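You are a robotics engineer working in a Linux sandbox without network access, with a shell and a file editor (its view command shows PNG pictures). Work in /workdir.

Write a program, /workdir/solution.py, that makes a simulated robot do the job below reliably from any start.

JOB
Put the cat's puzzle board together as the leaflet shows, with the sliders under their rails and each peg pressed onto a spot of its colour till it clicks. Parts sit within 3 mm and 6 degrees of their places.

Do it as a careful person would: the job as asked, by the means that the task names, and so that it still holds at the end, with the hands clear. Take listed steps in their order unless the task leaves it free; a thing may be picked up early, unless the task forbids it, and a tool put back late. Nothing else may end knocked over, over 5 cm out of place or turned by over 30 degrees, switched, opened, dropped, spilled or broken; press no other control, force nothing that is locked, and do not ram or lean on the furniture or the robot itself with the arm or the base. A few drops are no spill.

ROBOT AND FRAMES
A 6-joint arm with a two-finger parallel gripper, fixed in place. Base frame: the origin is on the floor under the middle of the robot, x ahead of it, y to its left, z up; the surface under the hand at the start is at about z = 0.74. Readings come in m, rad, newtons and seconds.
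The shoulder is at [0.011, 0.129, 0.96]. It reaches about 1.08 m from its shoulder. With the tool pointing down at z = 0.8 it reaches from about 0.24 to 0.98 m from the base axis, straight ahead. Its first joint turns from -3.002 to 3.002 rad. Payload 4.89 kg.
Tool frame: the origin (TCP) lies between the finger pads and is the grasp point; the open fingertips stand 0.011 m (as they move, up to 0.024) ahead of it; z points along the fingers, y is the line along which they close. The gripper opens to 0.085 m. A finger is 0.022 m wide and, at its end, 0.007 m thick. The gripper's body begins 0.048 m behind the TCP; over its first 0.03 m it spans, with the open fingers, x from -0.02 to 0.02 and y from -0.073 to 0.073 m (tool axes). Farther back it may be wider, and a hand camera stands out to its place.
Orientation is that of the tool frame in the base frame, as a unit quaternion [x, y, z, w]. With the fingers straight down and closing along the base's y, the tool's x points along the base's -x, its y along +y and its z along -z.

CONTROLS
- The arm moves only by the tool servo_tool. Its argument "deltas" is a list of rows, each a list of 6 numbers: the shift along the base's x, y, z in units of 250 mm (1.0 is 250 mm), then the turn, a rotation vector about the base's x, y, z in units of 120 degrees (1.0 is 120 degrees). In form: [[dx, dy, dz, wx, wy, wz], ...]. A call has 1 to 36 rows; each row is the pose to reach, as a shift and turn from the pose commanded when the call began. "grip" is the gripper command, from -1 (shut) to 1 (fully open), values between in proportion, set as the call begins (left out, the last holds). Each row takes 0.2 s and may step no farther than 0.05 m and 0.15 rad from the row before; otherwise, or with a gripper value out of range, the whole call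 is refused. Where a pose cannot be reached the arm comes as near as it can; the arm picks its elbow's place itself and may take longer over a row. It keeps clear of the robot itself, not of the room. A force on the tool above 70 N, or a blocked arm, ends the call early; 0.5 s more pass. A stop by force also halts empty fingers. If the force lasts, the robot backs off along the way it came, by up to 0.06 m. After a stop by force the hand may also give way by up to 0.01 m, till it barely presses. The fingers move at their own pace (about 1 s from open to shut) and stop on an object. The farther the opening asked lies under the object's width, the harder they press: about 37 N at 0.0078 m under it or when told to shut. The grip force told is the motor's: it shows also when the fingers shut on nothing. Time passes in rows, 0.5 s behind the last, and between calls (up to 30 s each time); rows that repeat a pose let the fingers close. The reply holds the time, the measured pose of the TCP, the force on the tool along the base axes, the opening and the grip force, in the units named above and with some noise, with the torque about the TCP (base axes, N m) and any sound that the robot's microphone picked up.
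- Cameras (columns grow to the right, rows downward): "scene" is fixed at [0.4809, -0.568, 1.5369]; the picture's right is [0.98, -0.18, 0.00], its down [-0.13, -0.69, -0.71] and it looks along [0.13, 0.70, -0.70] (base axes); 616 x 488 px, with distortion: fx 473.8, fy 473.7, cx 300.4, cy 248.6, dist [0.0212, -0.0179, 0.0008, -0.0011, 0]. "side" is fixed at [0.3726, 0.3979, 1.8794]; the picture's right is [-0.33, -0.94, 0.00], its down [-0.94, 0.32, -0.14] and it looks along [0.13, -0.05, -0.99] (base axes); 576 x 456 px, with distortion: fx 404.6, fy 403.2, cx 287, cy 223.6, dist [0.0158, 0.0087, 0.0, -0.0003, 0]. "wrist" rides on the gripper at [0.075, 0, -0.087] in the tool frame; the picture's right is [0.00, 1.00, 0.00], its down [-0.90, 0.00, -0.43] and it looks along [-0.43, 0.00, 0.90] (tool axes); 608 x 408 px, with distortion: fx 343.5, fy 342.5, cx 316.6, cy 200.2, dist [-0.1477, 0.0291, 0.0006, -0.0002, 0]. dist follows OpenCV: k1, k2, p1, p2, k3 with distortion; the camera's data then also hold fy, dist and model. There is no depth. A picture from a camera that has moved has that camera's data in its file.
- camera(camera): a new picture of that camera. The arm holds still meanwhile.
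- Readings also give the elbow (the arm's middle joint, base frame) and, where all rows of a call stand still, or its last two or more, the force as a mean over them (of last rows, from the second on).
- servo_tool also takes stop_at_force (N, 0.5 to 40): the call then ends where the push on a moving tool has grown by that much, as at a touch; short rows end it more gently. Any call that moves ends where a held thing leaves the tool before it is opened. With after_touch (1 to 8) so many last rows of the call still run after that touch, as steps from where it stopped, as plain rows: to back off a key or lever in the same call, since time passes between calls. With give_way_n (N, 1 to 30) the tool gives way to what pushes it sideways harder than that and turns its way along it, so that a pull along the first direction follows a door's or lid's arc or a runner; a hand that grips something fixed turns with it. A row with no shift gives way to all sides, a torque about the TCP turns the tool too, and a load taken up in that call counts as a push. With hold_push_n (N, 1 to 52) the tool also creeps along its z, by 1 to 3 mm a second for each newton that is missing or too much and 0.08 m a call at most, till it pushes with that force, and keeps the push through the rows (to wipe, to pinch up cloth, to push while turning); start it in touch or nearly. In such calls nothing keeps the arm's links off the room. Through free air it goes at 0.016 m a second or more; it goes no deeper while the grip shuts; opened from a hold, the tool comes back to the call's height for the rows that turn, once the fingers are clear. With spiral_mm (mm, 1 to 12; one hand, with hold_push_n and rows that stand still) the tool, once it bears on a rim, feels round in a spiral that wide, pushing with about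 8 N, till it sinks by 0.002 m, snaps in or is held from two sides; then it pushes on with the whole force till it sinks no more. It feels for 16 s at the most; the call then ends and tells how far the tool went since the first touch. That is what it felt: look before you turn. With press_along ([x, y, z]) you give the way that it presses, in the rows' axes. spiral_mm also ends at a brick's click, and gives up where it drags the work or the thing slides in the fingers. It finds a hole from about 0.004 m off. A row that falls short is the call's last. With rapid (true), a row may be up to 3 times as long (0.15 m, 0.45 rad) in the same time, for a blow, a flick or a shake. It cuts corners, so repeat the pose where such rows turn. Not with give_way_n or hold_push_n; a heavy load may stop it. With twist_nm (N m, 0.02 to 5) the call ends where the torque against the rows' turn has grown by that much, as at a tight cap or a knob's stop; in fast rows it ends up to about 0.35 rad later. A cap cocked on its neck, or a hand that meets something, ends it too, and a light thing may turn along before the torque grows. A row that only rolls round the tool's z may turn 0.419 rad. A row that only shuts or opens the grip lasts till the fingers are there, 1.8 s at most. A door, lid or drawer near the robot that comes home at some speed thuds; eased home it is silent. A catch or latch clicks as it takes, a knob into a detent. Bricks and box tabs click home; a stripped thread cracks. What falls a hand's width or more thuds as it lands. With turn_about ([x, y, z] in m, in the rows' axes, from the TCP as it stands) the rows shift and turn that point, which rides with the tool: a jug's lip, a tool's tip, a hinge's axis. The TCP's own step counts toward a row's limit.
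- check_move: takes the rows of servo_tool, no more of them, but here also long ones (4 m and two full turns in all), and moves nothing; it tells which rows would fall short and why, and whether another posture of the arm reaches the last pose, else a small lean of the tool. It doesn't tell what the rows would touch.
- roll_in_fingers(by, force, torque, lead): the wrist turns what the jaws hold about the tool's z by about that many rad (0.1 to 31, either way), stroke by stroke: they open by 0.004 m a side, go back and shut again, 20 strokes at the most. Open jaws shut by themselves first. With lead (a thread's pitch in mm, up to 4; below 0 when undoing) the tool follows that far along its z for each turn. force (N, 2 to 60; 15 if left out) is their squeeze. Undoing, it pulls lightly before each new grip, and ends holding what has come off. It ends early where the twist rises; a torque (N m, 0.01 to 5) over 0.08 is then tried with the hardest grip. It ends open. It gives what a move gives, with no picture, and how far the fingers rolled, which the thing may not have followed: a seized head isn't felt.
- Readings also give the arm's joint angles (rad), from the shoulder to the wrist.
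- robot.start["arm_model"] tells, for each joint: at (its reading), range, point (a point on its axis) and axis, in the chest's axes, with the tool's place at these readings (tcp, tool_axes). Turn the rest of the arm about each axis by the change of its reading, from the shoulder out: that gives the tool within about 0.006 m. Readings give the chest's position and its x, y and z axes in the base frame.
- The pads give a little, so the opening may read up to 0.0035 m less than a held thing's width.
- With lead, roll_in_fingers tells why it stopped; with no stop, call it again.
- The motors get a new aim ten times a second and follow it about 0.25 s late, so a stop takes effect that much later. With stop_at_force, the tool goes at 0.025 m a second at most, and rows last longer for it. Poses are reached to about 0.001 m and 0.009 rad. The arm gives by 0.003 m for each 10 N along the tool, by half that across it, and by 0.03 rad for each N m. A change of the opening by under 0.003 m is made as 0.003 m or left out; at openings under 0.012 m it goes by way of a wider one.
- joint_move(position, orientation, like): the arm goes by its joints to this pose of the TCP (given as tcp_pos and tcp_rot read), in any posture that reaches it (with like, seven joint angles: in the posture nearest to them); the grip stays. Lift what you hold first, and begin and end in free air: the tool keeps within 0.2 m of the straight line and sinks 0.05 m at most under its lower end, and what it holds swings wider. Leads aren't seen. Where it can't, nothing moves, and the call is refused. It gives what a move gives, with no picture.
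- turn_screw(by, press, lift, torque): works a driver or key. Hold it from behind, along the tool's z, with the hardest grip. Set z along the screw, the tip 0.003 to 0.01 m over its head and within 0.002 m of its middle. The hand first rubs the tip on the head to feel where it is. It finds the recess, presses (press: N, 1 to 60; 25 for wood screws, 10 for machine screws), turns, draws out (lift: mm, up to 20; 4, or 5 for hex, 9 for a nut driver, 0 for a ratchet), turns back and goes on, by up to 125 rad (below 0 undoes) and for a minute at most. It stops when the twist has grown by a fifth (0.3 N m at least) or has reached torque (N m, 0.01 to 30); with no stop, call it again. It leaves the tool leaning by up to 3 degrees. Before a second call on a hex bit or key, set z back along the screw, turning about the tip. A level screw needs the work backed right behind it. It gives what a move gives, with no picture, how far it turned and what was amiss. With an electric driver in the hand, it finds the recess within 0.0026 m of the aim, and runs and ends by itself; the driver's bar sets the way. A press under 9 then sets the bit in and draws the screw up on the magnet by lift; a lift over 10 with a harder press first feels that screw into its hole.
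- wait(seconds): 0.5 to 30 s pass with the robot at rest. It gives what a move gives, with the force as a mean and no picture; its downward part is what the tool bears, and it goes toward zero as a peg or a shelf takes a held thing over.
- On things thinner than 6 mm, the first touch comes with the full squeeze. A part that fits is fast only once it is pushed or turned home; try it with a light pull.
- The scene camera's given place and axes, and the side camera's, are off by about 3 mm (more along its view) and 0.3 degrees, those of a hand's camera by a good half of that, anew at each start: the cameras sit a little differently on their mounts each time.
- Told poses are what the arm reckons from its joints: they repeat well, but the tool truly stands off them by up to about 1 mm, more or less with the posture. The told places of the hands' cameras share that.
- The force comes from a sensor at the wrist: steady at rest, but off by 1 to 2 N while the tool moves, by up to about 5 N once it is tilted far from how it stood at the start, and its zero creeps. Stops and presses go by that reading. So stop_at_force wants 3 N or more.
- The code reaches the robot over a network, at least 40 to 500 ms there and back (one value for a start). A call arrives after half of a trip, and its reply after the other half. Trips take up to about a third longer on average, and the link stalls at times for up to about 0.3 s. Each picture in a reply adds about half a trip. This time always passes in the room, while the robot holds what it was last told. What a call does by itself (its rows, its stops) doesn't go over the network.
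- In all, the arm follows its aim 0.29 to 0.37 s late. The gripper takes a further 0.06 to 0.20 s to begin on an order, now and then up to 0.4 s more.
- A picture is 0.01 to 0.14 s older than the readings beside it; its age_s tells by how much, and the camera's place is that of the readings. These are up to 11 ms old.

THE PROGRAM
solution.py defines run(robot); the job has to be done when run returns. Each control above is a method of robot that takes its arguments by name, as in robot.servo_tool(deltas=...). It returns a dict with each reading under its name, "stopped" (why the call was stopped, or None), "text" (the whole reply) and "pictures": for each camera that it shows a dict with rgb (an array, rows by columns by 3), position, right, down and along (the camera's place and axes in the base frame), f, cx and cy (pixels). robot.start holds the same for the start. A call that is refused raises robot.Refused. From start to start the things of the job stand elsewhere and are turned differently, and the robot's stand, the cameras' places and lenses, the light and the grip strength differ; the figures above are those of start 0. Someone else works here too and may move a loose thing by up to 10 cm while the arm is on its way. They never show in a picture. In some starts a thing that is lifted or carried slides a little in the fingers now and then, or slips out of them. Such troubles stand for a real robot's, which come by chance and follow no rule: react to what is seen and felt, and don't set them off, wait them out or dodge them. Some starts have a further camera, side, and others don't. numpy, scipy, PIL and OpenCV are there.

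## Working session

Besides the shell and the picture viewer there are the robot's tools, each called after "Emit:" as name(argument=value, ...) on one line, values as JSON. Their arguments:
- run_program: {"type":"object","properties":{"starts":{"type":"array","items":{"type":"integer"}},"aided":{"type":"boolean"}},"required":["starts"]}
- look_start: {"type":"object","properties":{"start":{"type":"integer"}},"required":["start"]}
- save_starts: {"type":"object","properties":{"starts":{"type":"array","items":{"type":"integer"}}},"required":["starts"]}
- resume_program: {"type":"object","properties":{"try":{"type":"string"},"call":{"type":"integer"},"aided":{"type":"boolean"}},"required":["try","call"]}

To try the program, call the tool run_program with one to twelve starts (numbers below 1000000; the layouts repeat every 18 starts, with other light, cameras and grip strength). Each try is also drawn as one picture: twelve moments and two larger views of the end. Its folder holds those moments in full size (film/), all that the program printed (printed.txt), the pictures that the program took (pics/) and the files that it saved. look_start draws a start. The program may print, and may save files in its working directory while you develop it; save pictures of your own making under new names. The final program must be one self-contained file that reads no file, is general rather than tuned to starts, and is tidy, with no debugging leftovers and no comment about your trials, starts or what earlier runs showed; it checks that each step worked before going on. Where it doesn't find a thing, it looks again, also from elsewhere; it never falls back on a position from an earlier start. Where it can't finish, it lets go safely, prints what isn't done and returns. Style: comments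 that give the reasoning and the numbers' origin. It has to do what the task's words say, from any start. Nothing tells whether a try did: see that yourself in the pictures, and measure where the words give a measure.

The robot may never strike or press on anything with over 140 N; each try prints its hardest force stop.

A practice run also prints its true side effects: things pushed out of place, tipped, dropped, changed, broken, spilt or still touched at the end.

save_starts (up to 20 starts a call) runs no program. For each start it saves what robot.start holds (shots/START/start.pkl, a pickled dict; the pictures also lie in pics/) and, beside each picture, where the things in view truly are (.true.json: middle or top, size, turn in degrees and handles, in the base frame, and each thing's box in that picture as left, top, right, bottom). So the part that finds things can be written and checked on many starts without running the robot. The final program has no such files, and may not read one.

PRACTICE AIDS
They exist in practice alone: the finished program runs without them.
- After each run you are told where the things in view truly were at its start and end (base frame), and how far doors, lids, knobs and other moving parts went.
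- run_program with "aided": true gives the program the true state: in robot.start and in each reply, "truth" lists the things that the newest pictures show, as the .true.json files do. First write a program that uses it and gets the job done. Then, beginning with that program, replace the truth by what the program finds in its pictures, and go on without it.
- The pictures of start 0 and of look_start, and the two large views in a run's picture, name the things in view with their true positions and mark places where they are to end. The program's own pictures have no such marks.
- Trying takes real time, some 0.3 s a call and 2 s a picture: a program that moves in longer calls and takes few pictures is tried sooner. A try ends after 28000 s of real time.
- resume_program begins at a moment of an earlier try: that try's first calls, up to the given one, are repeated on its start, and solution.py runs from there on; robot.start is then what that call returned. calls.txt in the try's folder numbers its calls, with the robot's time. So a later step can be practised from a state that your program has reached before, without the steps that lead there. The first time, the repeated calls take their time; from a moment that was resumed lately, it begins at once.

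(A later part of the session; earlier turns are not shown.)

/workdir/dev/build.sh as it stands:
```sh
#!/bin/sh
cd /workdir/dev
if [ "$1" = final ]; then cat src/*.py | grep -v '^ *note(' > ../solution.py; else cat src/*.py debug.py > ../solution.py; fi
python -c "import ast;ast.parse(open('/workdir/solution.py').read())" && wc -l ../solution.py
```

```bash
cd /workdir; cat dev/src/e_arm.py dev/src/f_plan.py; cat dev/debug.py
```

```text
# ---------------------------------------------------------------- the arm

class Linkage:
    """The arm's kinematics, from its model in robot.start. Joints 2 to 4 are parallel, so there is
    a closed form; the posture is the one that the arm starts in, with the elbow up."""

    def __init__(self, start):
        model, real = start["arm_model"], [0, 1, 3, 4, 5, 6]  # the third of the seven readings never moves
        chest = np.array(start["chest position"], float)
        self.at, self.limits = np.array(model["at"])[real], np.array(model["range"])[real]
        self.points, self.axes = np.array(model["point"])[real] + chest, unit(np.array(model["axis"])[real])
        self.home = pose(model["tcp"] + chest, Rotation.from_matrix(np.array(model["tool_axes"]).T).as_matrix())
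        links = np.diff(self.points, axis=0)
        self.upper, self.fore = np.linalg.norm(np.cross(links[1:3], self.axes[1]), axis=1)
        self.aside, self.wrist = links[:4].sum(0) @ self.axes[1], -links[4] @ self.axes[4]
        self.hand = (self.home[:3, 3] - self.points[4]) @ self.axes[5]
        self.zero = 0
        self.zero = self.at - self.solve(self.home)[0]

    def solve(self, T):
        """For tool poses: the joint angles, the reach to spare (below 0: too far), and points along
        the middle of the forearm and the wrist."""
        def dot(a, b):
            return np.sum(a * b, -1)

        x, y, z = (T[..., :3, k] for k in range(3))
        last = T[..., :3, 3] - z * self.hand - self.points[0]
        away = np.maximum(np.hypot(last[..., 0], last[..., 1]), self.aside)
        q1 = np.arctan2(last[..., 1], last[..., 0]) - np.arcsin(self.aside / away)
        out = np.stack([np.cos(q1), np.sin(q1), 0 * q1], -1)
        side = np.cross(EZ, out)
        fifth = unit(np.cross(side, z))
        first = last + fifth * self.wrist
        r, h = dot(first, out), first[..., 2]
        q3 = np.arccos(np.clip((r * r + h * h - self.upper ** 2 - self.fore ** 2) / (2 * self.upper * self.fore), -1, 1))
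        q2 = np.arctan2(r, h) - np.arctan2(self.fore * np.sin(q3), self.upper + self.fore * np.cos(q3))
        q4 = q2 + q3 + np.arctan2(-fifth[..., 2], -dot(fifth, out))
        angles = np.stack([q1, q2, q3, q4, np.arccos(dot(z, side)), np.arctan2(-dot(y, fifth), dot(x, fifth))], -1)
        elbow = self.upper * (out * np.sin(q2)[..., None] + EZ * np.cos(q2)[..., None])
        bend = first - side * self.aside
        # Each of the wrist's housings stands out some 4 cm behind its joint.
        tubes = [(elbow, bend, 14), (bend - side * 0.04, first, 7), (first + fifth * 0.04, last, 6)]
        links = np.concatenate([np.linspace(a, b, n, axis=-2) for a, b, n in tubes], -2)
        return angles + self.zero, self.upper + self.fore - np.hypot(r, h), links + self.points[0]

    def tool(self, angles):
        T = self.home
        for axis, point, change in list(zip(self.axes, self.points, angles - self.at))[::-1]:
            T = turned(T, axis * change, point)
        return T


LINK_RADIUS = 48 * MM  # the wrist's housings, with a few mm to spare


class Arm:
    """Moves the tool to poses in the base frame and keeps the latest readings.

    pose is where the tool is. aim is the pose that the robot was last told, from which rows count;
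    friction in the joints leaves the two up to a millimetre apart.
    """

    def __init__(self, robot):
        self.robot, self.linkage = robot, Linkage(robot.start)
        self.clicked = False
        self.take(robot.start, self.linkage.home, True)

    def take(self, reading, asked, stopped):
        self.opening, self.load = reading["opening"], reading["ft_force"][2]
        self.clicked |= any(sound in str(reading.get("heard")) for sound in ("snap", "click"))
        read = pose(reading["tcp_pos"], Rotation.from_quat(reading["tcp_rot"]).as_matrix())
        # The reading of the tool's turn is noisy, so the turn asked for stands unless they clearly differ.
        self.pose = pose(read[:3, 3], asked[:3, :3]) if np.linalg.norm(turn_between(asked, read)) < 0.02 else read
        arrived = not stopped and np.linalg.norm(read[:3, 3] - asked[:3, 3]) < 2 * MM
        self.aim = blend(asked, self.pose, 0.3) if arrived else self.pose

    def follow(self, poses, step=0.045, pause=0, opening=None, **options):
        """Goes through the poses in rows of `step` and 0.14 rad at most. Returns why it stopped early, or None."""
        rows = [self.aim]
        for T in poses:
            start = rows[-1]
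            count = int(max(np.linalg.norm(T[:3, 3] - start[:3, 3]) / step, np.linalg.norm(turn_between(start, T)) / 0.14))
            rows += [blend(start, T, (k + 1) / (count + 1)) for k in range(count + 1)]
        rows += rows[-1:] * pause
        if opening is not None:
            options["grip"] = float(np.clip(2 * opening / OPEN - 1, -1, 1))
        while len(rows) > 1:
            # A row's turn is a rotation vector from the call's first pose, which holds up to half a turn.
            start, batch = rows[0], rows[1:23]
            deltas = [np.r_[(T[:3, 3] - start[:3, 3]) / 0.25, turn_between(start, T) / (120 * DEG)].tolist() for T in batch]
            try:
                reading = self.robot.servo_tool(deltas=deltas, **options)
            except self.robot.Refused as why:
                raise Trouble(why) from why
            self.take(reading, batch[-1], reading["stopped"])
            if reading["stopped"]:
                return reading["stopped"]
            rows = rows[len(batch):]
        return None

    def move(self, T, **options):
        """Straight to a pose through free air. After a push the robot's aim lies deeper than the tool
        got, so the first tries may fall short."""
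        for _ in range(4):
            stopped = self.follow([T], **options)
            if stopped:
                raise Trouble(stopped)
            if np.linalg.norm(self.pose[:3, 3] - T[:3, 3]) < 3 * MM:
                return
        raise Trouble("the arm doesn't get to its pose")

    def rise(self, height):
        self.move(self.reachable(shifted(self.aim, EZ * height)), step=0.02)

    def feel(self, *poses, force):
        """Slowly through the poses; tells whether something was touched on the way."""
        stopped = self.follow(poses, step=5 * MM, stop_at_force=force)
        if stopped and "force" not in stopped:
            raise Trouble(stopped)
        return bool(stopped)

    def push(self, force, **options):
        """Presses straight down for two seconds, or as long as the options take."""
        return self.follow([self.aim], pause=9, hold_push_n=force, press_along=[0, 0, -1], **options)

    def ease(self, rise=0):
        """Takes a push off, and rises that much further. Under a push the robot's aim lies deeper than
        the tool, by some 0.4 mm a newton."""
        if rise or self.load > 4:
            self.follow([shifted(self.aim, EZ * (rise + 0.4 * MM * max(self.load, 0)))])

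    def is_caught(self):
        """Whether what the jaws hold is down in a hole: raised off its seat, it can't go sideways.
        The loose board, at about 1 kg, stands the 4 N that tell."""
        self.ease(2.5 * MM)
        start = self.aim
        caught = self.feel(shifted(start, start[:3, 1] * 5 * MM), force=4)
        self.follow([start])
        return caught

    def set_jaws(self, opening):
        self.follow([self.aim], opening=opening)

    def reachable(self, T):
        """The pose, drawn in towards the base as far as it has to be."""
        for _ in range(3):
            lack = np.maximum(2 * MM - self.linkage.solve(T)[1], 0)
            T = shifted(T, -unit((T[..., :3, 3] - self.linkage.points[0]) * (1, 1, 0)) * lack[..., None])
        return T

    def lifted(self, T, relief, cloud, gap):
        """Poses raised till the cloud (in the tool frame) and the links pass `gap` above everything."""
        room = np.minimum(relief.headroom(apply(T, cloud), Relief.ROOMY),
                          relief.headroom(self.linkage.solve(T)[2], Relief.WIDE) - LINK_RADIUS + gap)
        return self.reachable(shifted(T, np.maximum(gap - room, 0)[..., None] * EZ))

    def travel(self, goal, relief, cloud, gap=18 * MM, floor=0, **options):
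        """Up, across and down to the goal, with the cloud's lowest point at least `floor` over the table.

        The tool goes straight, which keeps it over the table, and turns as the joints would, which
        keeps them off their limits.
        """
        ends = self.linkage.solve(np.array([self.aim, goal]))[0]
        count = int(max(np.linalg.norm(goal[:3, 3] - self.aim[:3, 3]) / 0.04, np.abs(ends[1] - ends[0]).max() / 0.13)) + 1
        way = np.array([self.linkage.tool(angles) for angles in np.linspace(*ends, 4 * count + 1)])
        way[:, :3, 3] = np.linspace(self.aim[:3, 3], goal[:3, 3], len(way))
        way[0], way[-1] = self.aim, goal
        way = self.reachable(way)
        lift = np.maximum(self.lifted(way, relief, cloud, gap)[:, 2, 3] - way[:, 2, 3],
                          TABLE + floor - apply(way, cloud)[..., 2].min(1))
        # The arm lags and cuts corners, so it rises a row early; and it doesn't dip between two obstacles.
        lift = maximum_filter1d(lift, 13)
        lift = np.minimum(np.maximum.accumulate(lift), np.maximum.accumulate(lift[::-1])[::-1])
        way = self.reachable(shifted(way, lift[:, None] * EZ))[::4]
        if lift[0] > 2 * MM:
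            self.move(way[0], step=0.03)
        stopped = self.follow(way[1:], step=0.048, **options)
        if stopped:
            raise Trouble(stopped)
        if np.linalg.norm(self.pose[:3, 3] - goal[:3, 3]) > 2 * MM:
            self.move(goal, step=0.03, pause=options.get("pause", 0))


# ---------------------------------------------------------------- grips and routes

PLAY = 10 * MM  # the jaws come over a part this much wider than it is
STEEPEST = 51 * DEG  # with the tool leaning further, the hand or the wrist comes down to the table
HOVER = 30 * MM  # the last look before a part goes down is from this high
BACK = 70 * MM  # from this far back along the tool the camera has the grip's spot in the middle of its picture


@lru_cache(None)
def hand_clouds(opening_mm):
    """Points on the fingers, close together, and on the rest of the hand, further apart."""
    pieces, _ = hand_shape(opening_mm)
    return skin(pieces[:4], 4 * MM), skin(pieces[4:], 12 * MM)


def hand_cloud(*openings):
    return np.vstack([cloud for opening in openings for cloud in hand_clouds(int(round(min(opening, OPEN) / MM)))])


@lru_cache(None)
def grips(kind):
    """All ways to hold a part: the tool's poses in the part's frame, the widths and the costs."""
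    def width_under_pads(points, grow):
        under = (abs(points[:, 0]) < 11 * MM + grow) & (points[:, 2] < grow) & (points[:, 2] > -38 * MM - grow)
        return 2 * np.abs(points[under, 1]).max(initial=0), points[under]

    found = []
    for height, closing in kind.holds:
        askew = abs(closing[2]) > 0.01
        down = -kind.rests[1][2] if askew else -EZ
        pitches = range(-50, 60, 10) if askew else range(0, 190 if kind.spins else 360, 10)
        for pitch, depth in product(pitches, (-2 * MM, 2 * MM, 6 * MM, 10 * MM)):  # of the fingertips past the axis
            z = turn(closing * pitch * DEG) @ down
            tips = pose(EZ * height * MM + z * depth, np.c_[np.cross(closing, z), closing, z])
            points = apply(inverse(tips), kind.skin)
            width, under = width_under_pads(points, 0)
            # The same feature has to be between the pads if they land 1.5 mm off.
            change = width_under_pads(points, 1.5 * MM)[0] - width_under_pads(points, -1.5 * MM)[0]
            if change > (0.5 * MM if depth < 0 else np.inf if askew else 3 * MM):
                continue
            width = round(width / MM) * MM
            points[:, 2] += tip_lead(width)
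            if not 0 < width < OPEN - 5 * MM or distance_to(hand(width + 3 * MM)[1][2:], points[::5]).min() < MM:
                continue
            touching = under[np.abs(under[:, 1]) > width / 2 - 1.2 * MM][:, [0, 2]]
            span = np.linalg.norm(np.ptp(touching, axis=0))
            # A long line of contact keeps the part from swinging, and so does a hold near its middle.
            cost = 0.6 * max(0, 1 - span / (20 * MM)) + (0.1 * MM / depth if depth > 0 else 0.6)
            cost += 3 * abs(height * MM - kind.middle[2])
            cost += askew * (1 + abs(closing[2] * closing[1]) * (3 - depth / (5 * MM)))
            tool = shifted(tips, -z * tip_lead(width))
            found += [(tool @ pose(axes=turn(EZ * roll)), width, cost) for roll in (0, np.pi)]
    return tuple(np.array(column) for column in zip(*found))


Move = namedtuple("Move", "cost grip width start end last")  # start and end are the part's poses
REGRIP = 2.0  # the cost of setting a part down on the way, against that of an awkward grip


class Planner:
    """Finds a chain of grips and rests on the table that gets a part to its place."""

    def __init__(self, linkage, world, part, choice=None, without=()):
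        """choice: the only grips to consider, as from grips(); without: parts to leave out of account."""
        self.linkage, self.world, self.kind, self.part = linkage, world, part.kind, part
        self.relief = Relief(world, without=[part, *without])
        self.grips, self.widths, self.own_costs = choice or grips(part.kind)

    def tool_costs(self, tools, widths, slant):
        """How awkward each tool pose is, with the jaws round a thing that wide; infinite if it can't be done.
        `slant` is how far (rad) the line between the jaws may be from level."""
        costs = np.full(len(tools), np.inf)
        level = np.flatnonzero((-tools[:, 2, 2] > np.cos(STEEPEST)) & (abs(tools[:, 2, 1]) < slant))
        angles, spare, links = self.linkage.solve(tools[level])
        limits = self.linkage.limits
        fine = (spare > 3 * MM) & np.all((angles > limits[:, 0] + 0.12) & (angles < limits[:, 1] - 0.12), 1)
        fine &= self.relief.headroom(links, Relief.WIDE) > LINK_RADIUS
        costs[level[fine]] = (0.6 * np.arccos(np.minimum(-tools[level, 2, 2], 1)) ** 2 + 4 * abs(tools[level, 2, 1]) +
                              0.04 * abs(angles[:, 5]) + 0.5 * np.maximum(1 - spare / 0.03, 0) ** 2)[fine]
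        for T in self.world.failed:  # within 3 cm and 26 degrees, a try might well fail the same way again
            costs += (np.linalg.norm(tools[:, :3, 3] - T[:3, 3], axis=1) < 0.03) & (
                np.sum(tools[:, :3, :3] * T[:3, :3], (1, 2)) > 2.8)
        for width in np.unique(widths):
            shut, wide = (hand_clouds(int(round(min(w, OPEN) / MM))) for w in (width, width + PLAY))
            fingers = np.vstack([shut[0], wide[0]])
            rows = np.flatnonzero(np.isfinite(costs) & (widths == width))
            room = self.relief.headroom(apply(tools[rows], fingers), Relief.TIGHT)
            # The fingers feel their way down, so at a pinch they may graze the table.
            costs[rows] += np.select([room < 0, room < 1.2 * MM], [np.inf, 1.5])
            for cloud, gap, penalty in (wide[1], 4 * MM, np.inf), (fingers, 1.2 * MM, 0.4):
                rows = rows[np.isfinite(costs[rows])]
                costs[rows[self.relief.headroom(apply(tools[rows], cloud), Relief.ROOMY) < gap]] += penalty
        return costs

    def options(self, T, usable=True, shifts=(np.zeros(3),), slant=0.06):
        """Per grip the least cost of holding the part at pose T, or at one that looks the same, and that pose.
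        The cost is the worst over the shifts that the part goes through there."""
        alike = T @ self.kind.alike
        tools = (alike[:, None] @ self.grips)
        usable = np.broadcast_to(usable, tools.shape[:2])
        costs = np.full(usable.shape, np.inf)
        widths = np.broadcast_to(self.widths, usable.shape)[usable]
        costs[usable] = np.max([self.tool_costs(shifted(tools[usable], by), widths, slant) for by in shifts], 0)
        return costs.min(0), alike[costs.argmin(0)]

    def free_spots(self, towards):
        """Spots on the table with room all round, well within reach, best first."""
        free = self.world.table & (self.relief.maps[Relief.TIGHT][2::4, 2::4] == 0)
        room = cv2.distanceTransform(free.astype(np.uint8), cv2.DIST_L2, 5) * CELL
        detour = sum(np.linalg.norm(FLOOR - point, axis=2) for point in (self.part.middle, towards))
        score = np.minimum(room, 0.09) - 0.05 * detour - 0.3 * np.maximum(FROM_BASE - 0.78, 0)
        score[(room < self.kind.radius + 15 * MM) | (FROM_BASE > 0.92)] = -np.inf
        for _ in range(4):
            if np.isfinite(score.max()):
                spot = FLOOR.reshape(-1, 3)[score.argmax()]
                yield spot
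                score[np.linalg.norm(FLOOR - spot, axis=2) < 0.1] = -np.inf

    def move_to_table(self, here, froms, towards, there=None):
        """The best move to a free spot, or None. `here` and `there` are the grips' costs where the
        part is now and, if it is to go on, at its place."""
        kind = self.kind
        slanted = [turn(EY * 40 * DEG), turn(EX * 40 * DEG)][:kind.squat * (2 - kind.spins)]
        all_axes = [axes for rest in kind.rests for axes in kind.headings(rest, 45)]
        steady, upright = len(all_axes), len(kind.headings(kind.rests[0], 45))
        all_axes += [axes for rest in slanted for axes in kind.headings(rest, 45)]
        for spot in self.free_spots(towards):
            costs, poses = (np.array(column) for column in zip(*[self.options(kind.lying(axes, spot)) for axes in all_axes]))
            onward = 0.3 * (np.arange(len(costs)) >= upright)  # the cost from each rest to the end
            if there is not None:
                holding = there
                for _ in range(4):
                    onward = REGRIP + (costs + self.own_costs + holding).min(1)
                    onward[steady:] = onward[:upright].min() + 1
                    holding = np.minimum(there, (costs + onward[:, None]).min(0))
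            total = here + costs + onward[:, None]
            rest, k = np.unravel_index(total.argmin(), total.shape)
            if np.isfinite(total[rest, k]):
                return Move(total[rest, k], self.grips[k], self.widths[k], froms[k], poses[rest, k], False)
        return None

    def clearing_move(self):
        """A move that gets the part out of the way, or None."""
        here, froms = self.options(self.part.pose, slant=0.5)
        return self.move_to_table(here + self.own_costs, froms, self.part.middle) if np.isfinite(here).any() else None

    def first_move(self, place):
        """The first move of the cheapest route to a place, or None."""
        goal, way = self.world.board @ place.pose, self.world.board[:3, :3] @ place.way
        shifts = (0 * way, way, way + EZ * HOVER)
        if self.world.in_track(self.part):
            shifts = (0 * way, self.part.pose[:3, 3] - goal[:3, 3])
        # Parts go in from straight above; the tool may lean a little to reach the far side.
        there, tos = self.options(goal, -self.grips[:, 2, 2] > np.cos(21 * DEG), shifts)
        there = there + 3 * (1 + self.grips[:, 2, 2]) ** 0.5
        if self.world.in_track(self.part):
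            k = np.argmin(there + self.own_costs)
            start = min(self.part.pose @ self.kind.alike, key=lambda T: np.linalg.norm(turn_between(T, tos[k])))
            return Move(there[k], self.grips[k], self.widths[k], start, tos[k], True) if np.isfinite(there[k]) else None
        here, froms = self.options(self.part.pose, slant=0.5)
        here = here + self.own_costs
        k = np.argmin(here + there)
        # The tilt of a leaning part is known too roughly to put it in; it had better be set down flat first.
        cost = here[k] + there[k] + (0 if self.kind.is_flat(self.part.pose) else 4 * REGRIP)
        moves = [Move(cost, self.grips[k], self.widths[k], froms[k], tos[k], True)]
        if moves[0].cost > REGRIP and np.isfinite(here).any():
            moves.append(self.move_to_table(here, froms, goal[:3, 3], there))
        return min((move for move in moves if move and np.isfinite(move.cost)), key=lambda move: move.cost, default=None)


# ======== development only ========
import pickle as _pk
np.set_printoptions(precision=1, suppress=True, linewidth=200)
_LOG = []
_print = print


def print(*a, **k):
    if str(a[0]).startswith(("Stopped", "Not put", "The puzzle")):
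        _print(*a, **k)
    with open("trace.txt", "a") as f:
        _print(*a, **k, file=f)


_STATE = {"t": 0, "n": 0, "job": None, "truth": {}}
_tilt = lambda T, s=-1: round(float(np.degrees(np.arccos(np.clip(s * T[2, 2], -1, 1)))))


def note(tag, what="", A=None, B=None, *more):
    r = lambda ms: [round(float(m), 2) for m in ms]
    if isinstance(A, Move):
        print(f"\n== {what} t={_STATE['t']} call {_STATE['n']} cost {A.cost:.1f} w {A.width*1000:.0f} tilt {_tilt(A.start@A.grip)}>{_tilt(A.end@A.grip)} last {A.last} at {np.round(A.start[:3,3]*1000)}")
    elif A is not None and np.ndim(B) == 2:
        print(f"  # {tag} {what} d={(A[:3,3]-B[:3,3])*1000} r={np.degrees(turn_between(B,A))}", *r(more))
    elif A is not None:
        print(f"  # {tag} {what} at {A[:3,3]*1000} tilt {_tilt(A,1)}", *r((B,) + more))
    else:
        print("  #", tag, what)


def _same(kind, t):
    return all(x in t["name"] for x in kind.name.split()) and not (kind is CUP and "cover" in t["name"])


class _Spy:
    def __init__(s, r):
        s.r, s.start, s.Refused = r, r.start, r.Refused

    def __getattr__(s, name):
        f = getattr(s.r, name)

        def call(**k):
            try:
                r = f(**k)
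            except s.r.Refused as e:
                print("  REFUSED", e)
                raise
            _STATE["n"] += 1
            j = _STATE["job"]
            if name == "camera":
                w = j.world
                _LOG.append(dict(n=_STATE["n"], cam=k["camera"], opening=j.arm.opening, truth=r.get("truth"), board=w.board, mount=j.camera.mount,
                                 leaflet=w.leaflet, parts=[(KINDS.index(p.kind), p.pose, PLACES.index(p.place) if p.place else None) for p in w.parts],
                                 held=(KINDS.index(w.held.kind), j.hold) if w.held else None, held_i=w.parts.index(w.held) if w.held else None))
                _pk.dump(_LOG, open("log.pkl", "wb"))
                _pk.dump((np.packbits(w.table), np.packbits(w.tall)), open("maps.pkl", "wb"))
                print(f"  {_STATE['n']} picture")
                if w.held and r.get("truth"):
                    T = j.arm.pose @ j.hold
                    c = apply(T, w.held.kind.middle)
                    ts = [t for t in r["truth"] if _same(w.held.kind, t)]
                    if ts:
                        t = min(ts, key=lambda t: np.linalg.norm(c - t["centre"]))
                        print(f"  # TRUE held {w.held.kind.name} d={(t['centre']-c)*1000} in tool {(t['centre']-c)@j.arm.pose[:3,:3]*1000} tilt {t['tilt']} for {_tilt(T,1)}")
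            else:
                _STATE["t"] = r["time"]
                known = ("time", "tcp_", "ft_force", "wrist_torque", "opening", "finger_force", "joint", "elbow", "chest", "truth")
                extra = " | ".join(l for l in r["text"].splitlines() if not l.startswith(known))[:330]
                if "heard" in extra and "keys" not in _STATE:
                    _STATE["keys"] = 1
                    print("  KEYS", list(r), r.get("heard"))
                o = {a: (round(b, 2) if isinstance(b, float) else b) for a, b in k.items() if a not in ("deltas", "press_along")}
                print(f"  {_STATE['n']} t={r['time']} rows {len(k.get('deltas', []))} {o or ''} p={np.array(r['tcp_pos'])*1000} F={r['ft_force']} o={r['opening']*1000:.1f}/{r['finger_force']} {extra}")
            return r
        return call


_init = Job.__init__


def _spy_init(self, robot):
    _STATE["job"] = self
    _init(self, _Spy(robot))


Job.__init__ = _spy_init
```

```bash
cd /workdir; dev/build.sh; rm -rf dev/src_010; cp -r dev/src dev/src_010
```

```text
1857 ../solution.py
```

Emit:
run_program(starts=[10,11,12,13,2,17,1,3,7,9,15,18], aided=true)

```text
start 10: the program ran to its end; ended at 1769 s after 998 calls; force stops 0; side effects: none; picture: runs/010_start10/film.png
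truly, at the start (base frame, m): puzzle board middle [0.79, 0.0, 0.758], turned -90.0 degrees; red slider middle [0.833, -0.507, 0.753], turned -101.0 degrees; yellow slider middle [0.615, -0.212, 0.753], turned -72.0 degrees; blue slider middle [1.039, -0.406, 0.753], turned -120.0 degrees; stop pin middle [0.819, -0.201, 0.761], turned -172.0 degrees; notched upright middle [0.581, 0.077, 0.782], turned -59.0 degrees; notched upright middle [0.868, 0.221, 0.782], turned -129.0 degrees; notched upright middle [0.804, 0.301, 0.782], turned -36.0 degrees; green treat drum middle [0.988, 0.317, 0.759], turned 35.0 degrees; purple treat drum middle [0.725, 0.226, 0.759], turned -20.0 degrees; treat cup middle [0.62, 0.163, 0.758], turned -177.0 degrees; cup cover middle [0.879, -0.319, 0.755], turned 15.0 degrees; treat cup middle [0.625, 0.347, 0.758], turned -27.0 degrees; cup cover middle [0.716, -0.238, 0.755], turned -89.0 degrees; tall orange peg middle [0.931, -0.127, 0.75], turned -86.0 degrees; short teal peg middle [0.605, -0.125, 0.75], turned -124.0 degrees
truly, at the end (base frame, m): puzzle board middle [0.79, 0.001, 0.758], turned -90.0 degrees; red slider middle [0.726, 0.104, 0.777], turned -90.0 degrees; yellow slider middle [0.726, 0.054, 0.777], turned -90.0 degrees; blue slider middle [0.726, 0.002, 0.777], turned -90.0 degrees; stop pin middle [0.726, -0.047, 0.768], turned -156.0 degrees; notched upright middle [0.853, 0.129, 0.789], turned -90.0 degrees; notched upright middle [0.854, 0.047, 0.789], turned -90.0 degrees; notched upright middle [0.854, -0.035, 0.789], turned -90.0 degrees; green treat drum middle [0.853, 0.089, 0.819], turned -90.0 degrees; purple treat drum middle [0.855, 0.007, 0.82], turned -90.0 degrees; treat cup middle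 [0.853, -0.116, 0.765], turned 167.0 degrees; cup cover middle [0.789, -0.117, 0.791], turned 31.0 degrees; treat cup middle [0.789, -0.117, 0.765], turned -57.0 degrees; cup cover middle [0.853, -0.116, 0.791], turned -73.0 degrees; tall orange peg middle [0.791, 0.136, 0.793], turned -34.0 degrees; short teal peg middle [0.791, 0.099, 0.781], turned -179.0 degrees
The puzzle is put together.

start 11: the program ran to its end; ended at 1125 s after 683 calls; force stops 0; side effects: none; picture: runs/010_start11/film.png
truly, at the start (base frame, m): puzzle board middle [0.84, 0.05, 0.758], turned -90.0 degrees; red slider middle [0.651, -0.288, 0.753], turned 142.0 degrees; yellow slider middle [0.67, 0.037, 0.753], turned 65.0 degrees; blue slider middle [0.688, -0.206, 0.753], turned -109.0 degrees; stop pin middle [0.632, -0.138, 0.761], turned -110.0 degrees; notched upright middle [0.704, 0.27, 0.782], turned 6.0 degrees; notched upright middle [0.766, 0.559, 0.782], turned 76.0 degrees; notched upright middle [1.003, 0.366, 0.782], turned 120.0 degrees; green treat drum middle [0.715, 0.352, 0.759], turned 71.0 degrees; purple treat drum middle [0.857, 0.416, 0.759], turned 93.0 degrees; treat cup middle [0.681, 0.193, 0.758], turned 5.0 degrees; cup cover middle [0.755, -0.48, 0.755], turned 87.0 degrees; treat cup middle [0.706, 0.473, 0.758], turned 76.0 degrees; cup cover middle [1.064, -0.289, 0.755], turned 178.0 degrees; tall orange peg middle [1.01, 0.039, 0.75], turned 97.0 degrees; short teal peg middle [0.678, -0.437, 0.75], turned -11.0 degrees
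truly, at the end (base frame, m): puzzle board middle [0.84, 0.05, 0.758], turned -90.0 degrees; red slider middle [0.777, 0.155, 0.777], turned 90.0 degrees; yellow slider middle [0.777, 0.103, 0.777], turned 90.0 degrees; blue slider middle [0.777, 0.053, 0.777], turned -91.0 degrees; stop pin middle [0.776, 0.002, 0.768], turned -95.0 degrees; notched upright middle [0.904, 0.178, 0.789], turned -90.0 degrees; notched upright middle [0.904, 0.014, 0.789], turned 90.0 degrees; notched upright middle [0.904, 0.096, 0.789], turned 90.0 degrees; green treat drum middle [0.905, 0.138, 0.819], turned 90.0 degrees; purple treat drum middle [0.904, 0.056, 0.819], turned -90.0 degrees; treat cup middle [0.903, -0.068, 0.765], turned -10.0 degrees; cup cover middle [0.839, -0.068, 0.791], turned 117.0 degrees; treat cup middle [0.838, -0.067, 0.765], turned 31.0 degrees; cup cover middle [0.904, -0.068, 0.791], turned 177.0 degrees; tall orange peg middle [0.842, 0.111, 0.793], turned 92.0 degrees; short teal peg middle [0.842, 0.0, 0.781], turned 84.0 degrees
The puzzle is put together.

start 12: the program ran to its end; ended at 1208 s after 720 calls; force stops 0; side effects: none; picture: runs/010_start12/film.png
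truly, at the start (base frame, m): puzzle board middle [0.761, -0.063, 0.758], turned -95.0 degrees; red slider middle [0.843, -0.514, 0.753], turned 121.0 degrees; yellow slider middle [0.576, -0.025, 0.753], turned 60.0 degrees; blue slider middle [0.725, -0.534, 0.753], turned -93.0 degrees; stop pin middle [0.929, 0.024, 0.761], turned 139.0 degrees; notched upright middle [0.752, 0.313, 0.782], turned 24.0 degrees; notched upright middle [0.641, 0.264, 0.782], turned -173.0 degrees; notched upright middle [0.594, 0.375, 0.782], turned -173.0 degrees; green treat drum middle [0.699, 0.164, 0.759], turned -89.0 degrees; purple treat drum middle [0.96, 0.298, 0.759], turned 82.0 degrees; treat cup middle [0.77, 0.231, 0.758], turned -24.0 degrees; cup cover middle [0.689, -0.305, 0.755], turned -28.0 degrees; treat cup middle [0.941, 0.172, 0.758], turned -28.0 degrees; cup cover middle [0.595, -0.419, 0.755], turned 136.0 degrees; tall orange peg middle [0.999, -0.062, 0.75], turned 102.0 degrees; short teal peg middle [0.928, -0.124, 0.75], turned 0.0 degrees
truly, at the end (base frame, m): puzzle board middle [0.76, -0.062, 0.758], turned -95.0 degrees; red slider middle [0.705, 0.047, 0.777], turned 85.0 degrees; yellow slider middle [0.701, -0.004, 0.777], turned 85.0 degrees; blue slider middle [0.696, -0.055, 0.777], turned -96.0 degrees; stop pin middle [0.692, -0.105, 0.768], turned 119.0 degrees; notched upright middle [0.827, -0.022, 0.789], turned 85.0 degrees; notched upright middle [0.835, 0.06, 0.789], turned 86.0 degrees; notched upright middle [0.821, -0.104, 0.789], turned 85.0 degrees; green treat drum middle [0.83, 0.019, 0.819], turned 85.0 degrees; purple treat drum middle [0.823, -0.062, 0.819], turned -95.0 degrees; treat cup middle [0.748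, -0.18, 0.765], turned -59.0 degrees; cup cover middle [0.811, -0.185, 0.791], turned -18.0 degrees; treat cup middle [0.812, -0.185, 0.765], turned -47.0 degrees; cup cover middle [0.748, -0.18, 0.791], turned 161.0 degrees; tall orange peg middle [0.774, 0.072, 0.793], turned -130.0 degrees; short teal peg middle [0.77, 0.035, 0.781], turned -167.0 degrees
The puzzle is put together.

start 13: the program ran to its end; ended at 1479 s after 731 calls; force stops 0; side effects: none; picture: runs/010_start13/film.png
truly, at the start (base frame, m): puzzle board middle [0.724, -0.052, 0.758], turned 84.0 degrees; red slider middle [0.699, -0.288, 0.753], turned 8.0 degrees; yellow slider middle [0.604, -0.316, 0.753], turned -105.0 degrees; blue slider middle [0.742, -0.523, 0.753], turned 107.0 degrees; stop pin middle [0.651, 0.168, 0.761], turned -85.0 degrees; notched upright middle [0.82, 0.159, 0.782], turned 150.0 degrees; notched upright middle [0.81, 0.312, 0.782], turned 116.0 degrees; notched upright middle [0.641, 0.236, 0.782], turned 139.0 degrees; green treat drum middle [0.706, 0.311, 0.759], turned -81.0 degrees; purple treat drum middle [0.937, 0.347, 0.759], turned 17.0 degrees; treat cup middle [0.784, 0.24, 0.758], turned 65.0 degrees; cup cover middle [1.053, -0.366, 0.755], turned 179.0 degrees; treat cup middle [0.722, 0.427, 0.758], turned -111.0 degrees; cup cover middle [0.912, -0.488, 0.755], turned -129.0 degrees; tall orange peg middle [0.677, -0.407, 0.75], turned 95.0 degrees; short teal peg middle [0.867, -0.302, 0.75], turned 149.0 degrees
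truly, at the end (base frame, m): puzzle board middle [0.724, -0.051, 0.758], turned 84.0 degrees; red slider middle [0.777, -0.16, 0.777], turned 84.0 degrees; yellow slider middle [0.782, -0.11, 0.777], turned -96.0 degrees; blue slider middle [0.787, -0.06, 0.777], turned 85.0 degrees; stop pin middle [0.793, -0.01, 0.768], turned -91.0 degrees; notched upright middle [0.647, -0.172, 0.789], turned 84.0 degrees; notched upright middle [0.664, -0.008, 0.789], turned 84.0 degrees; notched upright middle [0.655, -0.09, 0.789], turned 84.0 degrees; green treat drum middle [0.651, -0.13, 0.819], turned 84.0 degrees; purple treat drum middle [0.66, -0.049, 0.82], turned -96.0 degrees; treat cup middle [0.675, 0.073, 0.765], turned 45.0 degrees; cup cover middle [0.675, 0.073, 0.791], turned -173.0 degrees; treat cup middle [0.739, 0.066, 0.765], turned -99.0 degrees; cup cover middle [0.739, 0.067, 0.791], turned -75.0 degrees; tall orange peg middle [0.723, -0.038, 0.793], turned -109.0 degrees; short teal peg middle [0.711, -0.148, 0.781], turned 82.0 degrees
The puzzle is put together.

start 2: the program ran to its end; ended at 1358 s after 805 calls; force stops 0; side effects: none; picture: runs/010_start2/film.png
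truly, at the start (base frame, m): puzzle board middle [0.82, 0.061, 0.758], turned -91.0 degrees; red slider middle [0.777, -0.257, 0.753], turned 59.0 degrees; yellow slider middle [0.699, -0.19, 0.753], turned -97.0 degrees; blue slider middle [0.703, -0.464, 0.753], turned 59.0 degrees; stop pin middle [0.93, -0.216, 0.761], turned -120.0 degrees; notched upright middle [0.647, 0.291, 0.782], turned -87.0 degrees; notched upright middle [0.938, 0.304, 0.782], turned -64.0 degrees; notched upright middle [1.023, 0.248, 0.782], turned 118.0 degrees; green treat drum middle [0.841, 0.344, 0.759], turned 30.0 degrees; purple treat drum middle [0.645, 0.056, 0.759], turned -119.0 degrees; treat cup middle [0.903, 0.446, 0.758], turned -178.0 degrees; cup cover middle [0.8, -0.161, 0.755], turned -128.0 degrees; treat cup middle [0.672, 0.437, 0.758], turned 175.0 degrees; cup cover middle [0.871, -0.512, 0.755], turned 176.0 degrees; tall orange peg middle [0.995, -0.057, 0.75], turned -51.0 degrees; short teal peg middle [0.657, -0.288, 0.75], turned -125.0 degrees
truly, at the end (base frame, m): puzzle board middle [0.82, 0.063, 0.758], turned -91.0 degrees; red slider middle [0.757, 0.167, 0.777], turned 89.0 degrees; yellow slider middle [0.757, 0.117, 0.777], turned -91.0 degrees; blue slider middle [0.755, 0.066, 0.777], turned 89.0 degrees; stop pin middle [0.755, 0.016, 0.768], turned -120.0 degrees; notched upright middle [0.883, 0.026, 0.789], turned -91.0 degrees; notched upright middle [0.885, 0.19, 0.789], turned 90.0 degrees; notched upright middle [0.884, 0.108, 0.789], turned 90.0 degrees; green treat drum middle [0.884, 0.15, 0.819], turned 89.0 degrees; purple treat drum middle [0.883, 0.067, 0.82], turned 89.0 degrees; treat cup middle [0.88, -0.056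, 0.765], turned 137.0 degrees; cup cover middle [0.88, -0.056, 0.791], turned -131.0 degrees; treat cup middle [0.816, -0.055, 0.765], turned 169.0 degrees; cup cover middle [0.816, -0.055, 0.791], turned -176.0 degrees; tall orange peg middle [0.823, 0.198, 0.793], turned -130.0 degrees; short teal peg middle [0.821, 0.013, 0.781], turned 8.0 degrees
The puzzle is put together.

start 17: the program ran to its end; ended at 1181 s after 720 calls; force stops 0; side effects: none; picture: runs/010_start17/film.png
truly, at the start (base frame, m): puzzle board middle [0.672, 0.011, 0.758], turned -100.0 degrees; red slider middle [0.572, -0.602, 0.753], turned -9.0 degrees; yellow slider middle [0.481, -0.232, 0.753], turned 71.0 degrees; blue slider middle [0.827, -0.325, 0.753], turned 94.0 degrees; stop pin middle [0.743, -0.351, 0.761], turned 134.0 degrees; notched upright middle [0.614, 0.228, 0.782], turned 100.0 degrees; notched upright middle [0.676, 0.351, 0.782], turned -57.0 degrees; notched upright middle [0.897, 0.373, 0.782], turned 5.0 degrees; green treat drum middle [0.89, 0.156, 0.759], turned 45.0 degrees; purple treat drum middle [0.494, 0.11, 0.759], turned 113.0 degrees; treat cup middle [0.551, 0.338, 0.758], turned -81.0 degrees; cup cover middle [0.708, -0.269, 0.755], turned -127.0 degrees; treat cup middle [0.545, 0.247, 0.758], turned -97.0 degrees; cup cover middle [0.644, -0.444, 0.755], turned 104.0 degrees; tall orange peg middle [0.624, -0.24, 0.75], turned -30.0 degrees; short teal peg middle [0.831, -0.429, 0.75], turned -167.0 degrees
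truly, at the end (base frame, m): puzzle board middle [0.669, 0.011, 0.758], turned -100.0 degrees; red slider middle [0.624, 0.125, 0.777], turned 80.0 degrees; yellow slider middle [0.616, 0.075, 0.777], turned 80.0 degrees; blue slider middle [0.607, 0.025, 0.777], turned 80.0 degrees; stop pin middle [0.598, -0.025, 0.768], turned 155.0 degrees; notched upright middle [0.754, 0.126, 0.789], turned 80.0 degrees; notched upright middle [0.74, 0.045, 0.789], turned -100.0 degrees; notched upright middle [0.726, -0.035, 0.789], turned -100.0 degrees; green treat drum middle [0.747, 0.086, 0.82], turned 80.0 degrees; purple treat drum middle [0.732, 0.006, 0.819], turned 80.0 degrees; treat cup middle [0.647, -0.104, 0.765], turned -127.0 degrees; cup cover middle [0.71, -0.115, 0.791], turned -123.0 degrees; treat cup middle [0.71, -0.115, 0.765], turned -134.0 degrees; cup cover middle [0.647, -0.104, 0.791], turned 124.0 degrees; tall orange peg middle [0.694, 0.144, 0.793], turned -137.0 degrees; short teal peg middle [0.662, -0.039, 0.781], turned -13.0 degrees
The puzzle is put together.

start 1: the program ran to its end; ended at 1247 s after 756 calls; force stops 0; side effects: none; picture: runs/010_start1/film.png
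truly, at the start (base frame, m): puzzle board middle [0.809, 0.105, 0.758], turned -90.0 degrees; red slider middle [0.634, -0.208, 0.753], turned 26.0 degrees; yellow slider middle [0.905, -0.272, 0.753], turned -180.0 degrees; blue slider middle [0.745, -0.29, 0.753], turned 54.0 degrees; stop pin middle [0.698, -0.214, 0.761], turned 78.0 degrees; notched upright middle [0.852, 0.47, 0.782], turned -180.0 degrees; notched upright middle [0.661, 0.302, 0.782], turned 123.0 degrees; notched upright middle [0.78, 0.397, 0.782], turned 179.0 degrees; green treat drum middle [0.971, 0.377, 0.759], turned -42.0 degrees; purple treat drum middle [0.903, 0.57, 0.759], turned 144.0 degrees; treat cup middle [0.869, 0.396, 0.758], turned 112.0 degrees; cup cover middle [0.654, -0.338, 0.755], turned 80.0 degrees; treat cup middle [0.649, 0.231, 0.758], turned 38.0 degrees; cup cover middle [0.821, -0.252, 0.755], turned 2.0 degrees; tall orange peg middle [0.618, 0.013, 0.75], turned 15.0 degrees; short teal peg middle [0.872, -0.101, 0.75], turned -96.0 degrees
truly, at the end (base frame, m): puzzle board middle [0.808, 0.105, 0.758], turned -90.0 degrees; red slider middle [0.743, 0.208, 0.777], turned 90.0 degrees; yellow slider middle [0.743, 0.158, 0.777], turned -90.0 degrees; blue slider middle [0.743, 0.107, 0.777], turned 90.0 degrees; stop pin middle [0.744, 0.057, 0.768], turned 108.0 degrees; notched upright middle [0.871, 0.069, 0.789], turned 90.0 degrees; notched upright middle [0.871, 0.233, 0.789], turned 90.0 degrees; notched upright middle [0.871, 0.151, 0.789], turned 90.0 degrees; green treat drum middle [0.872, 0.192, 0.819], turned -90.0 degrees; purple treat drum middle [0.871, 0.11, 0.82], turned 90.0 degrees; treat cup middle [0.87, -0.013, 0.765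], turned 88.0 degrees; cup cover middle [0.805, -0.013, 0.791], turned 110.0 degrees; treat cup middle [0.806, -0.013, 0.765], turned 8.0 degrees; cup cover middle [0.869, -0.013, 0.791], turned 16.0 degrees; tall orange peg middle [0.81, 0.166, 0.793], turned -122.0 degrees; short teal peg middle [0.81, 0.203, 0.781], turned -172.0 degrees
The puzzle is put together.

start 3: the program ran to its end; ended at 1238 s after 609 calls; force stops 0; side effects: none; picture: runs/010_start3/film.png
truly, at the start (base frame, m): puzzle board middle [0.84, 0.046, 0.758], turned 92.0 degrees; red slider middle [0.947, -0.208, 0.753], turned -70.0 degrees; yellow slider middle [0.682, -0.084, 0.753], turned -126.0 degrees; blue slider middle [0.846, -0.32, 0.753], turned 17.0 degrees; stop pin middle [0.781, -0.356, 0.761], turned 140.0 degrees; notched upright middle [0.743, 0.33, 0.782], turned -92.0 degrees; notched upright middle [0.684, 0.391, 0.782], turned -81.0 degrees; notched upright middle [0.884, 0.282, 0.782], turned -8.0 degrees; green treat drum middle [0.874, 0.363, 0.759], turned 41.0 degrees; purple treat drum middle [0.827, 0.488, 0.759], turned 90.0 degrees; treat cup middle [0.677, 0.063, 0.758], turned 65.0 degrees; cup cover middle [0.948, -0.375, 0.755], turned 31.0 degrees; treat cup middle [0.67, 0.271, 0.758], turned 90.0 degrees; cup cover middle [0.841, -0.471, 0.755], turned 72.0 degrees; tall orange peg middle [0.996, 0.007, 0.75], turned -22.0 degrees; short teal peg middle [0.831, -0.158, 0.75], turned 87.0 degrees
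truly, at the end (base frame, m): puzzle board middle [0.839, 0.047, 0.758], turned 91.0 degrees; red slider middle [0.906, -0.056, 0.777], turned -89.0 degrees; yellow slider middle [0.904, -0.006, 0.777], turned -88.0 degrees; blue slider middle [0.903, 0.045, 0.777], turned 91.0 degrees; stop pin middle [0.902, 0.096, 0.768], turned 173.0 degrees; notched upright middle [0.776, -0.001, 0.789], turned -89.0 degrees; notched upright middle [0.774, 0.081, 0.789], turned -89.0 degrees; notched upright middle [0.778, -0.083, 0.789], turned -89.0 degrees; green treat drum middle [0.777, -0.042, 0.819], turned -88.0 degrees; purple treat drum middle [0.775, 0.04, 0.82], turned -89.0 degrees; treat cup middle [0.775, 0.162, 0.765], turned 67.0 degrees; cup cover middle [0.775, 0.162, 0.791], turned 62.0 degrees; treat cup middle [0.838, 0.164, 0.765], turned 77.0 degrees; cup cover middle [0.837, 0.164, 0.791], turned 118.0 degrees; tall orange peg middle [0.841, -0.089, 0.793], turned 129.0 degrees; short teal peg middle [0.84, -0.051, 0.781], turned -63.0 degrees
The puzzle is put together.

start 7: the program ran to its end; ended at 1377 s after 879 calls; force stops 0; side effects: none; picture: runs/010_start7/film.png
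truly, at the start (base frame, m): puzzle board middle [0.853, 0.006, 0.758], turned -89.0 degrees; red slider middle [0.648, -0.333, 0.753], turned 13.0 degrees; yellow slider middle [0.647, -0.246, 0.753], turned -139.0 degrees; blue slider middle [0.731, -0.268, 0.753], turned 162.0 degrees; stop pin middle [0.691, 0.042, 0.761], turned -69.0 degrees; notched upright middle [0.821, 0.351, 0.782], turned 165.0 degrees; notched upright middle [0.79, 0.477, 0.782], turned -129.0 degrees; notched upright middle [0.941, 0.373, 0.782], turned -50.0 degrees; green treat drum middle [0.742, 0.24, 0.759], turned -74.0 degrees; purple treat drum middle [0.962, 0.284, 0.759], turned -87.0 degrees; treat cup middle [0.657, 0.331, 0.758], turned -144.0 degrees; cup cover middle [0.825, -0.235, 0.755], turned 33.0 degrees; treat cup middle [0.707, 0.435, 0.758], turned -88.0 degrees; cup cover middle [0.691, -0.108, 0.755], turned -46.0 degrees; tall orange peg middle [0.943, -0.304, 0.75], turned 4.0 degrees; short teal peg middle [0.743, -0.343, 0.75], turned 117.0 degrees
truly, at the end (base frame, m): puzzle board middle [0.853, 0.006, 0.758], turned -89.0 degrees; red slider middle [0.787, 0.108, 0.777], turned 91.0 degrees; yellow slider middle [0.789, 0.058, 0.777], turned -89.0 degrees; blue slider middle [0.789, 0.007, 0.777], turned 91.0 degrees; stop pin middle [0.79, -0.043, 0.768], turned -68.0 degrees; notched upright middle [0.915, 0.136, 0.789], turned 91.0 degrees; notched upright middle [0.918, -0.029, 0.789], turned -89.0 degrees; notched upright middle [0.916, 0.054, 0.789], turned -89.0 degrees; green treat drum middle [0.916, 0.095, 0.819], turned -89.0 degrees; purple treat drum middle [0.917, 0.013, 0.82], turned -89.0 degrees; treat cup middle [0.918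, -0.11, 0.765], turned -173.0 degrees; cup cover middle [0.918, -0.11, 0.791], turned 49.0 degrees; treat cup middle [0.854, -0.111, 0.765], turned -132.0 degrees; cup cover middle [0.854, -0.112, 0.791], turned -45.0 degrees; tall orange peg middle [0.854, 0.067, 0.793], turned -112.0 degrees; short teal peg middle [0.855, 0.03, 0.783], turned -42.0 degrees
The puzzle is put together.

start 9: the program ran to its end; ended at 1335 s after 803 calls; force stops 1, the hardest at 70 N; side effects: none; picture: runs/010_start9/film.png
truly, at the start (base frame, m): puzzle board middle [0.838, 0.084, 0.758], turned -89.0 degrees; red slider middle [1.044, -0.3, 0.753], turned 95.0 degrees; yellow slider middle [0.764, -0.404, 0.753], turned 171.0 degrees; blue slider middle [0.975, -0.371, 0.753], turned -18.0 degrees; stop pin middle [0.637, 0.163, 0.761], turned -179.0 degrees; notched upright middle [0.766, 0.322, 0.782], turned 30.0 degrees; notched upright middle [0.974, 0.092, 0.782], turned 178.0 degrees; notched upright middle [0.972, 0.281, 0.782], turned -54.0 degrees; green treat drum middle [0.668, 0.384, 0.759], turned 107.0 degrees; purple treat drum middle [0.694, 0.544, 0.759], turned -35.0 degrees; treat cup middle [0.949, 0.346, 0.758], turned 79.0 degrees; cup cover middle [0.835, -0.238, 0.755], turned -121.0 degrees; treat cup middle [0.669, 0.221, 0.758], turned 151.0 degrees; cup cover middle [0.655, 0.087, 0.755], turned -116.0 degrees; tall orange peg middle [0.746, -0.319, 0.75], turned 76.0 degrees; short teal peg middle [0.779, -0.156, 0.75], turned 50.0 degrees
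truly, at the end (base frame, m): puzzle board middle [0.836, 0.085, 0.758], turned -89.0 degrees; red slider middle [0.771, 0.186, 0.777], turned 91.0 degrees; yellow slider middle [0.772, 0.136, 0.777], turned -89.0 degrees; blue slider middle [0.773, 0.084, 0.777], turned 91.0 degrees; stop pin middle [0.773, 0.036, 0.768], turned 167.0 degrees; notched upright middle [0.901, 0.049, 0.789], turned 91.0 degrees; notched upright middle [0.898, 0.213, 0.789], turned -89.0 degrees; notched upright middle [0.9, 0.132, 0.789], turned -89.0 degrees; green treat drum middle [0.9, 0.172, 0.819], turned 91.0 degrees; purple treat drum middle [0.9, 0.091, 0.82], turned -89.0 degrees; treat cup middle [0.9, -0.032, 0.765], turned 65.0 degrees; cup cover middle [0.9, -0.033, 0.791], turned -105.0 degrees; treat cup middle [0.837, -0.033, 0.765], turned 121.0 degrees; cup cover middle [0.836, -0.034, 0.791], turned -130.0 degrees; tall orange peg middle [0.838, 0.072, 0.793], turned -86.0 degrees; short teal peg middle [0.838, 0.109, 0.781], turned 138.0 degrees
The puzzle is put together.

start 15: the program ran to its end; ended at 1425 s after 801 calls; force stops 0; side effects: none; picture: runs/010_start15/film.png
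truly, at the start (base frame, m): puzzle board middle [0.776, 0.045, 0.758], turned -93.0 degrees; red slider middle [0.581, -0.339, 0.753], turned -64.0 degrees; yellow slider middle [0.573, -0.128, 0.753], turned 63.0 degrees; blue slider middle [0.695, -0.232, 0.753], turned -36.0 degrees; stop pin middle [0.63, 0.111, 0.761], turned -51.0 degrees; notched upright middle [0.759, 0.562, 0.782], turned -96.0 degrees; notched upright middle [0.77, 0.401, 0.782], turned -147.0 degrees; notched upright middle [0.668, 0.436, 0.782], turned -161.0 degrees; green treat drum middle [0.746, 0.466, 0.759], turned -8.0 degrees; purple treat drum middle [0.896, 0.323, 0.759], turned 22.0 degrees; treat cup middle [0.67, 0.321, 0.758], turned 141.0 degrees; cup cover middle [0.548, 0.131, 0.755], turned -72.0 degrees; treat cup middle [0.577, 0.309, 0.758], turned -139.0 degrees; cup cover middle [0.694, -0.403, 0.755], turned -58.0 degrees; tall orange peg middle [0.837, -0.165, 0.75], turned 28.0 degrees; short teal peg middle [0.593, -0.238, 0.75], turned -149.0 degrees
truly, at the end (base frame, m): puzzle board middle [0.772, 0.045, 0.758], turned -94.0 degrees; red slider middle [0.715, 0.152, 0.777], turned -93.0 degrees; yellow slider middle [0.712, 0.102, 0.777], turned 87.0 degrees; blue slider middle [0.709, 0.051, 0.777], turned -93.0 degrees; stop pin middle [0.705, 0.002, 0.768], turned -66.0 degrees; notched upright middle [0.833, 0.005, 0.789], turned -94.0 degrees; notched upright middle [0.844, 0.169, 0.789], turned -94.0 degrees; notched upright middle [0.839, 0.087, 0.789], turned 86.0 degrees; green treat drum middle [0.841, 0.127, 0.819], turned 86.0 degrees; purple treat drum middle [0.836, 0.046, 0.82], turned -94.0 degrees; treat cup middle [0.827, -0.078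, 0.765], turned 107.0 degrees; cup cover middle [0.826, -0.077, 0.791], turned -90.0 degrees; treat cup middle [0.763, -0.073, 0.765], turned -173.0 degrees; cup cover middle [0.762, -0.073, 0.791], turned -32.0 degrees; tall orange peg middle [0.783, 0.18, 0.793], turned -100.0 degrees; short teal peg middle [0.776, 0.069, 0.781], turned 100.0 degrees
The puzzle is put together.

start 18: the program ran to its end; ended at 1258 s after 737 calls; force stops 0; side effects: none; picture: runs/010_start18/film.png
truly, at the start (base frame, m): puzzle board middle [0.756, 0.275, 0.758], turned 95.0 degrees; red slider middle [0.635, -0.235, 0.753], turned 100.0 degrees; yellow slider middle [0.592, -0.073, 0.753], turned -174.0 degrees; blue slider middle [0.534, 0.01, 0.753], turned 111.0 degrees; stop pin middle [0.561, 0.211, 0.761], turned -42.0 degrees; notched upright middle [0.777, 0.518, 0.782], turned 13.0 degrees; notched upright middle [0.833, 0.574, 0.782], turned -147.0 degrees; notched upright middle [0.681, 0.526, 0.782], turned -60.0 degrees; green treat drum middle [0.6, 0.543, 0.759], turned -66.0 degrees; purple treat drum middle [0.668, 0.645, 0.759], turned -11.0 degrees; treat cup middle [0.589, 0.363, 0.758], turned -66.0 degrees; cup cover middle [0.681, -0.024, 0.755], turned -8.0 degrees; treat cup middle [0.511, 0.659, 0.758], turned -171.0 degrees; cup cover middle [0.556, 0.115, 0.755], turned -109.0 degrees; tall orange peg middle [0.824, 0.049, 0.75], turned -28.0 degrees; short teal peg middle [0.777, -0.183, 0.75], turned -145.0 degrees
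truly, at the end (base frame, m): puzzle board middle [0.756, 0.275, 0.758], turned 95.0 degrees; red slider middle [0.828, 0.177, 0.777], turned 95.0 degrees; yellow slider middle [0.823, 0.227, 0.777], turned -85.0 degrees; blue slider middle [0.819, 0.278, 0.777], turned 95.0 degrees; stop pin middle [0.816, 0.328, 0.768], turned -37.0 degrees; notched upright middle [0.703, 0.142, 0.789], turned -85.0 degrees; notched upright middle [0.689, 0.305, 0.789], turned 95.0 degrees; notched upright middle [0.696, 0.224, 0.789], turned -85.0 degrees; green treat drum middle [0.699, 0.183, 0.819], turned 95.0 degrees; purple treat drum middle [0.693, 0.264, 0.819], turned 95.0 degrees; treat cup middle [0.684, 0.387, 0.765], turned -60.0 degrees; cup cover middle [0.748, 0.392, 0.791], turned 27.0 degrees; treat cup middle [0.748, 0.393, 0.765], turned 163.0 degrees; cup cover middle [0.683, 0.386, 0.791], turned -89.0 degrees; tall orange peg middle [0.759, 0.214, 0.793], turned 133.0 degrees; short teal peg middle [0.749, 0.325, 0.781], turned 31.0 degrees
The puzzle is put together.
```

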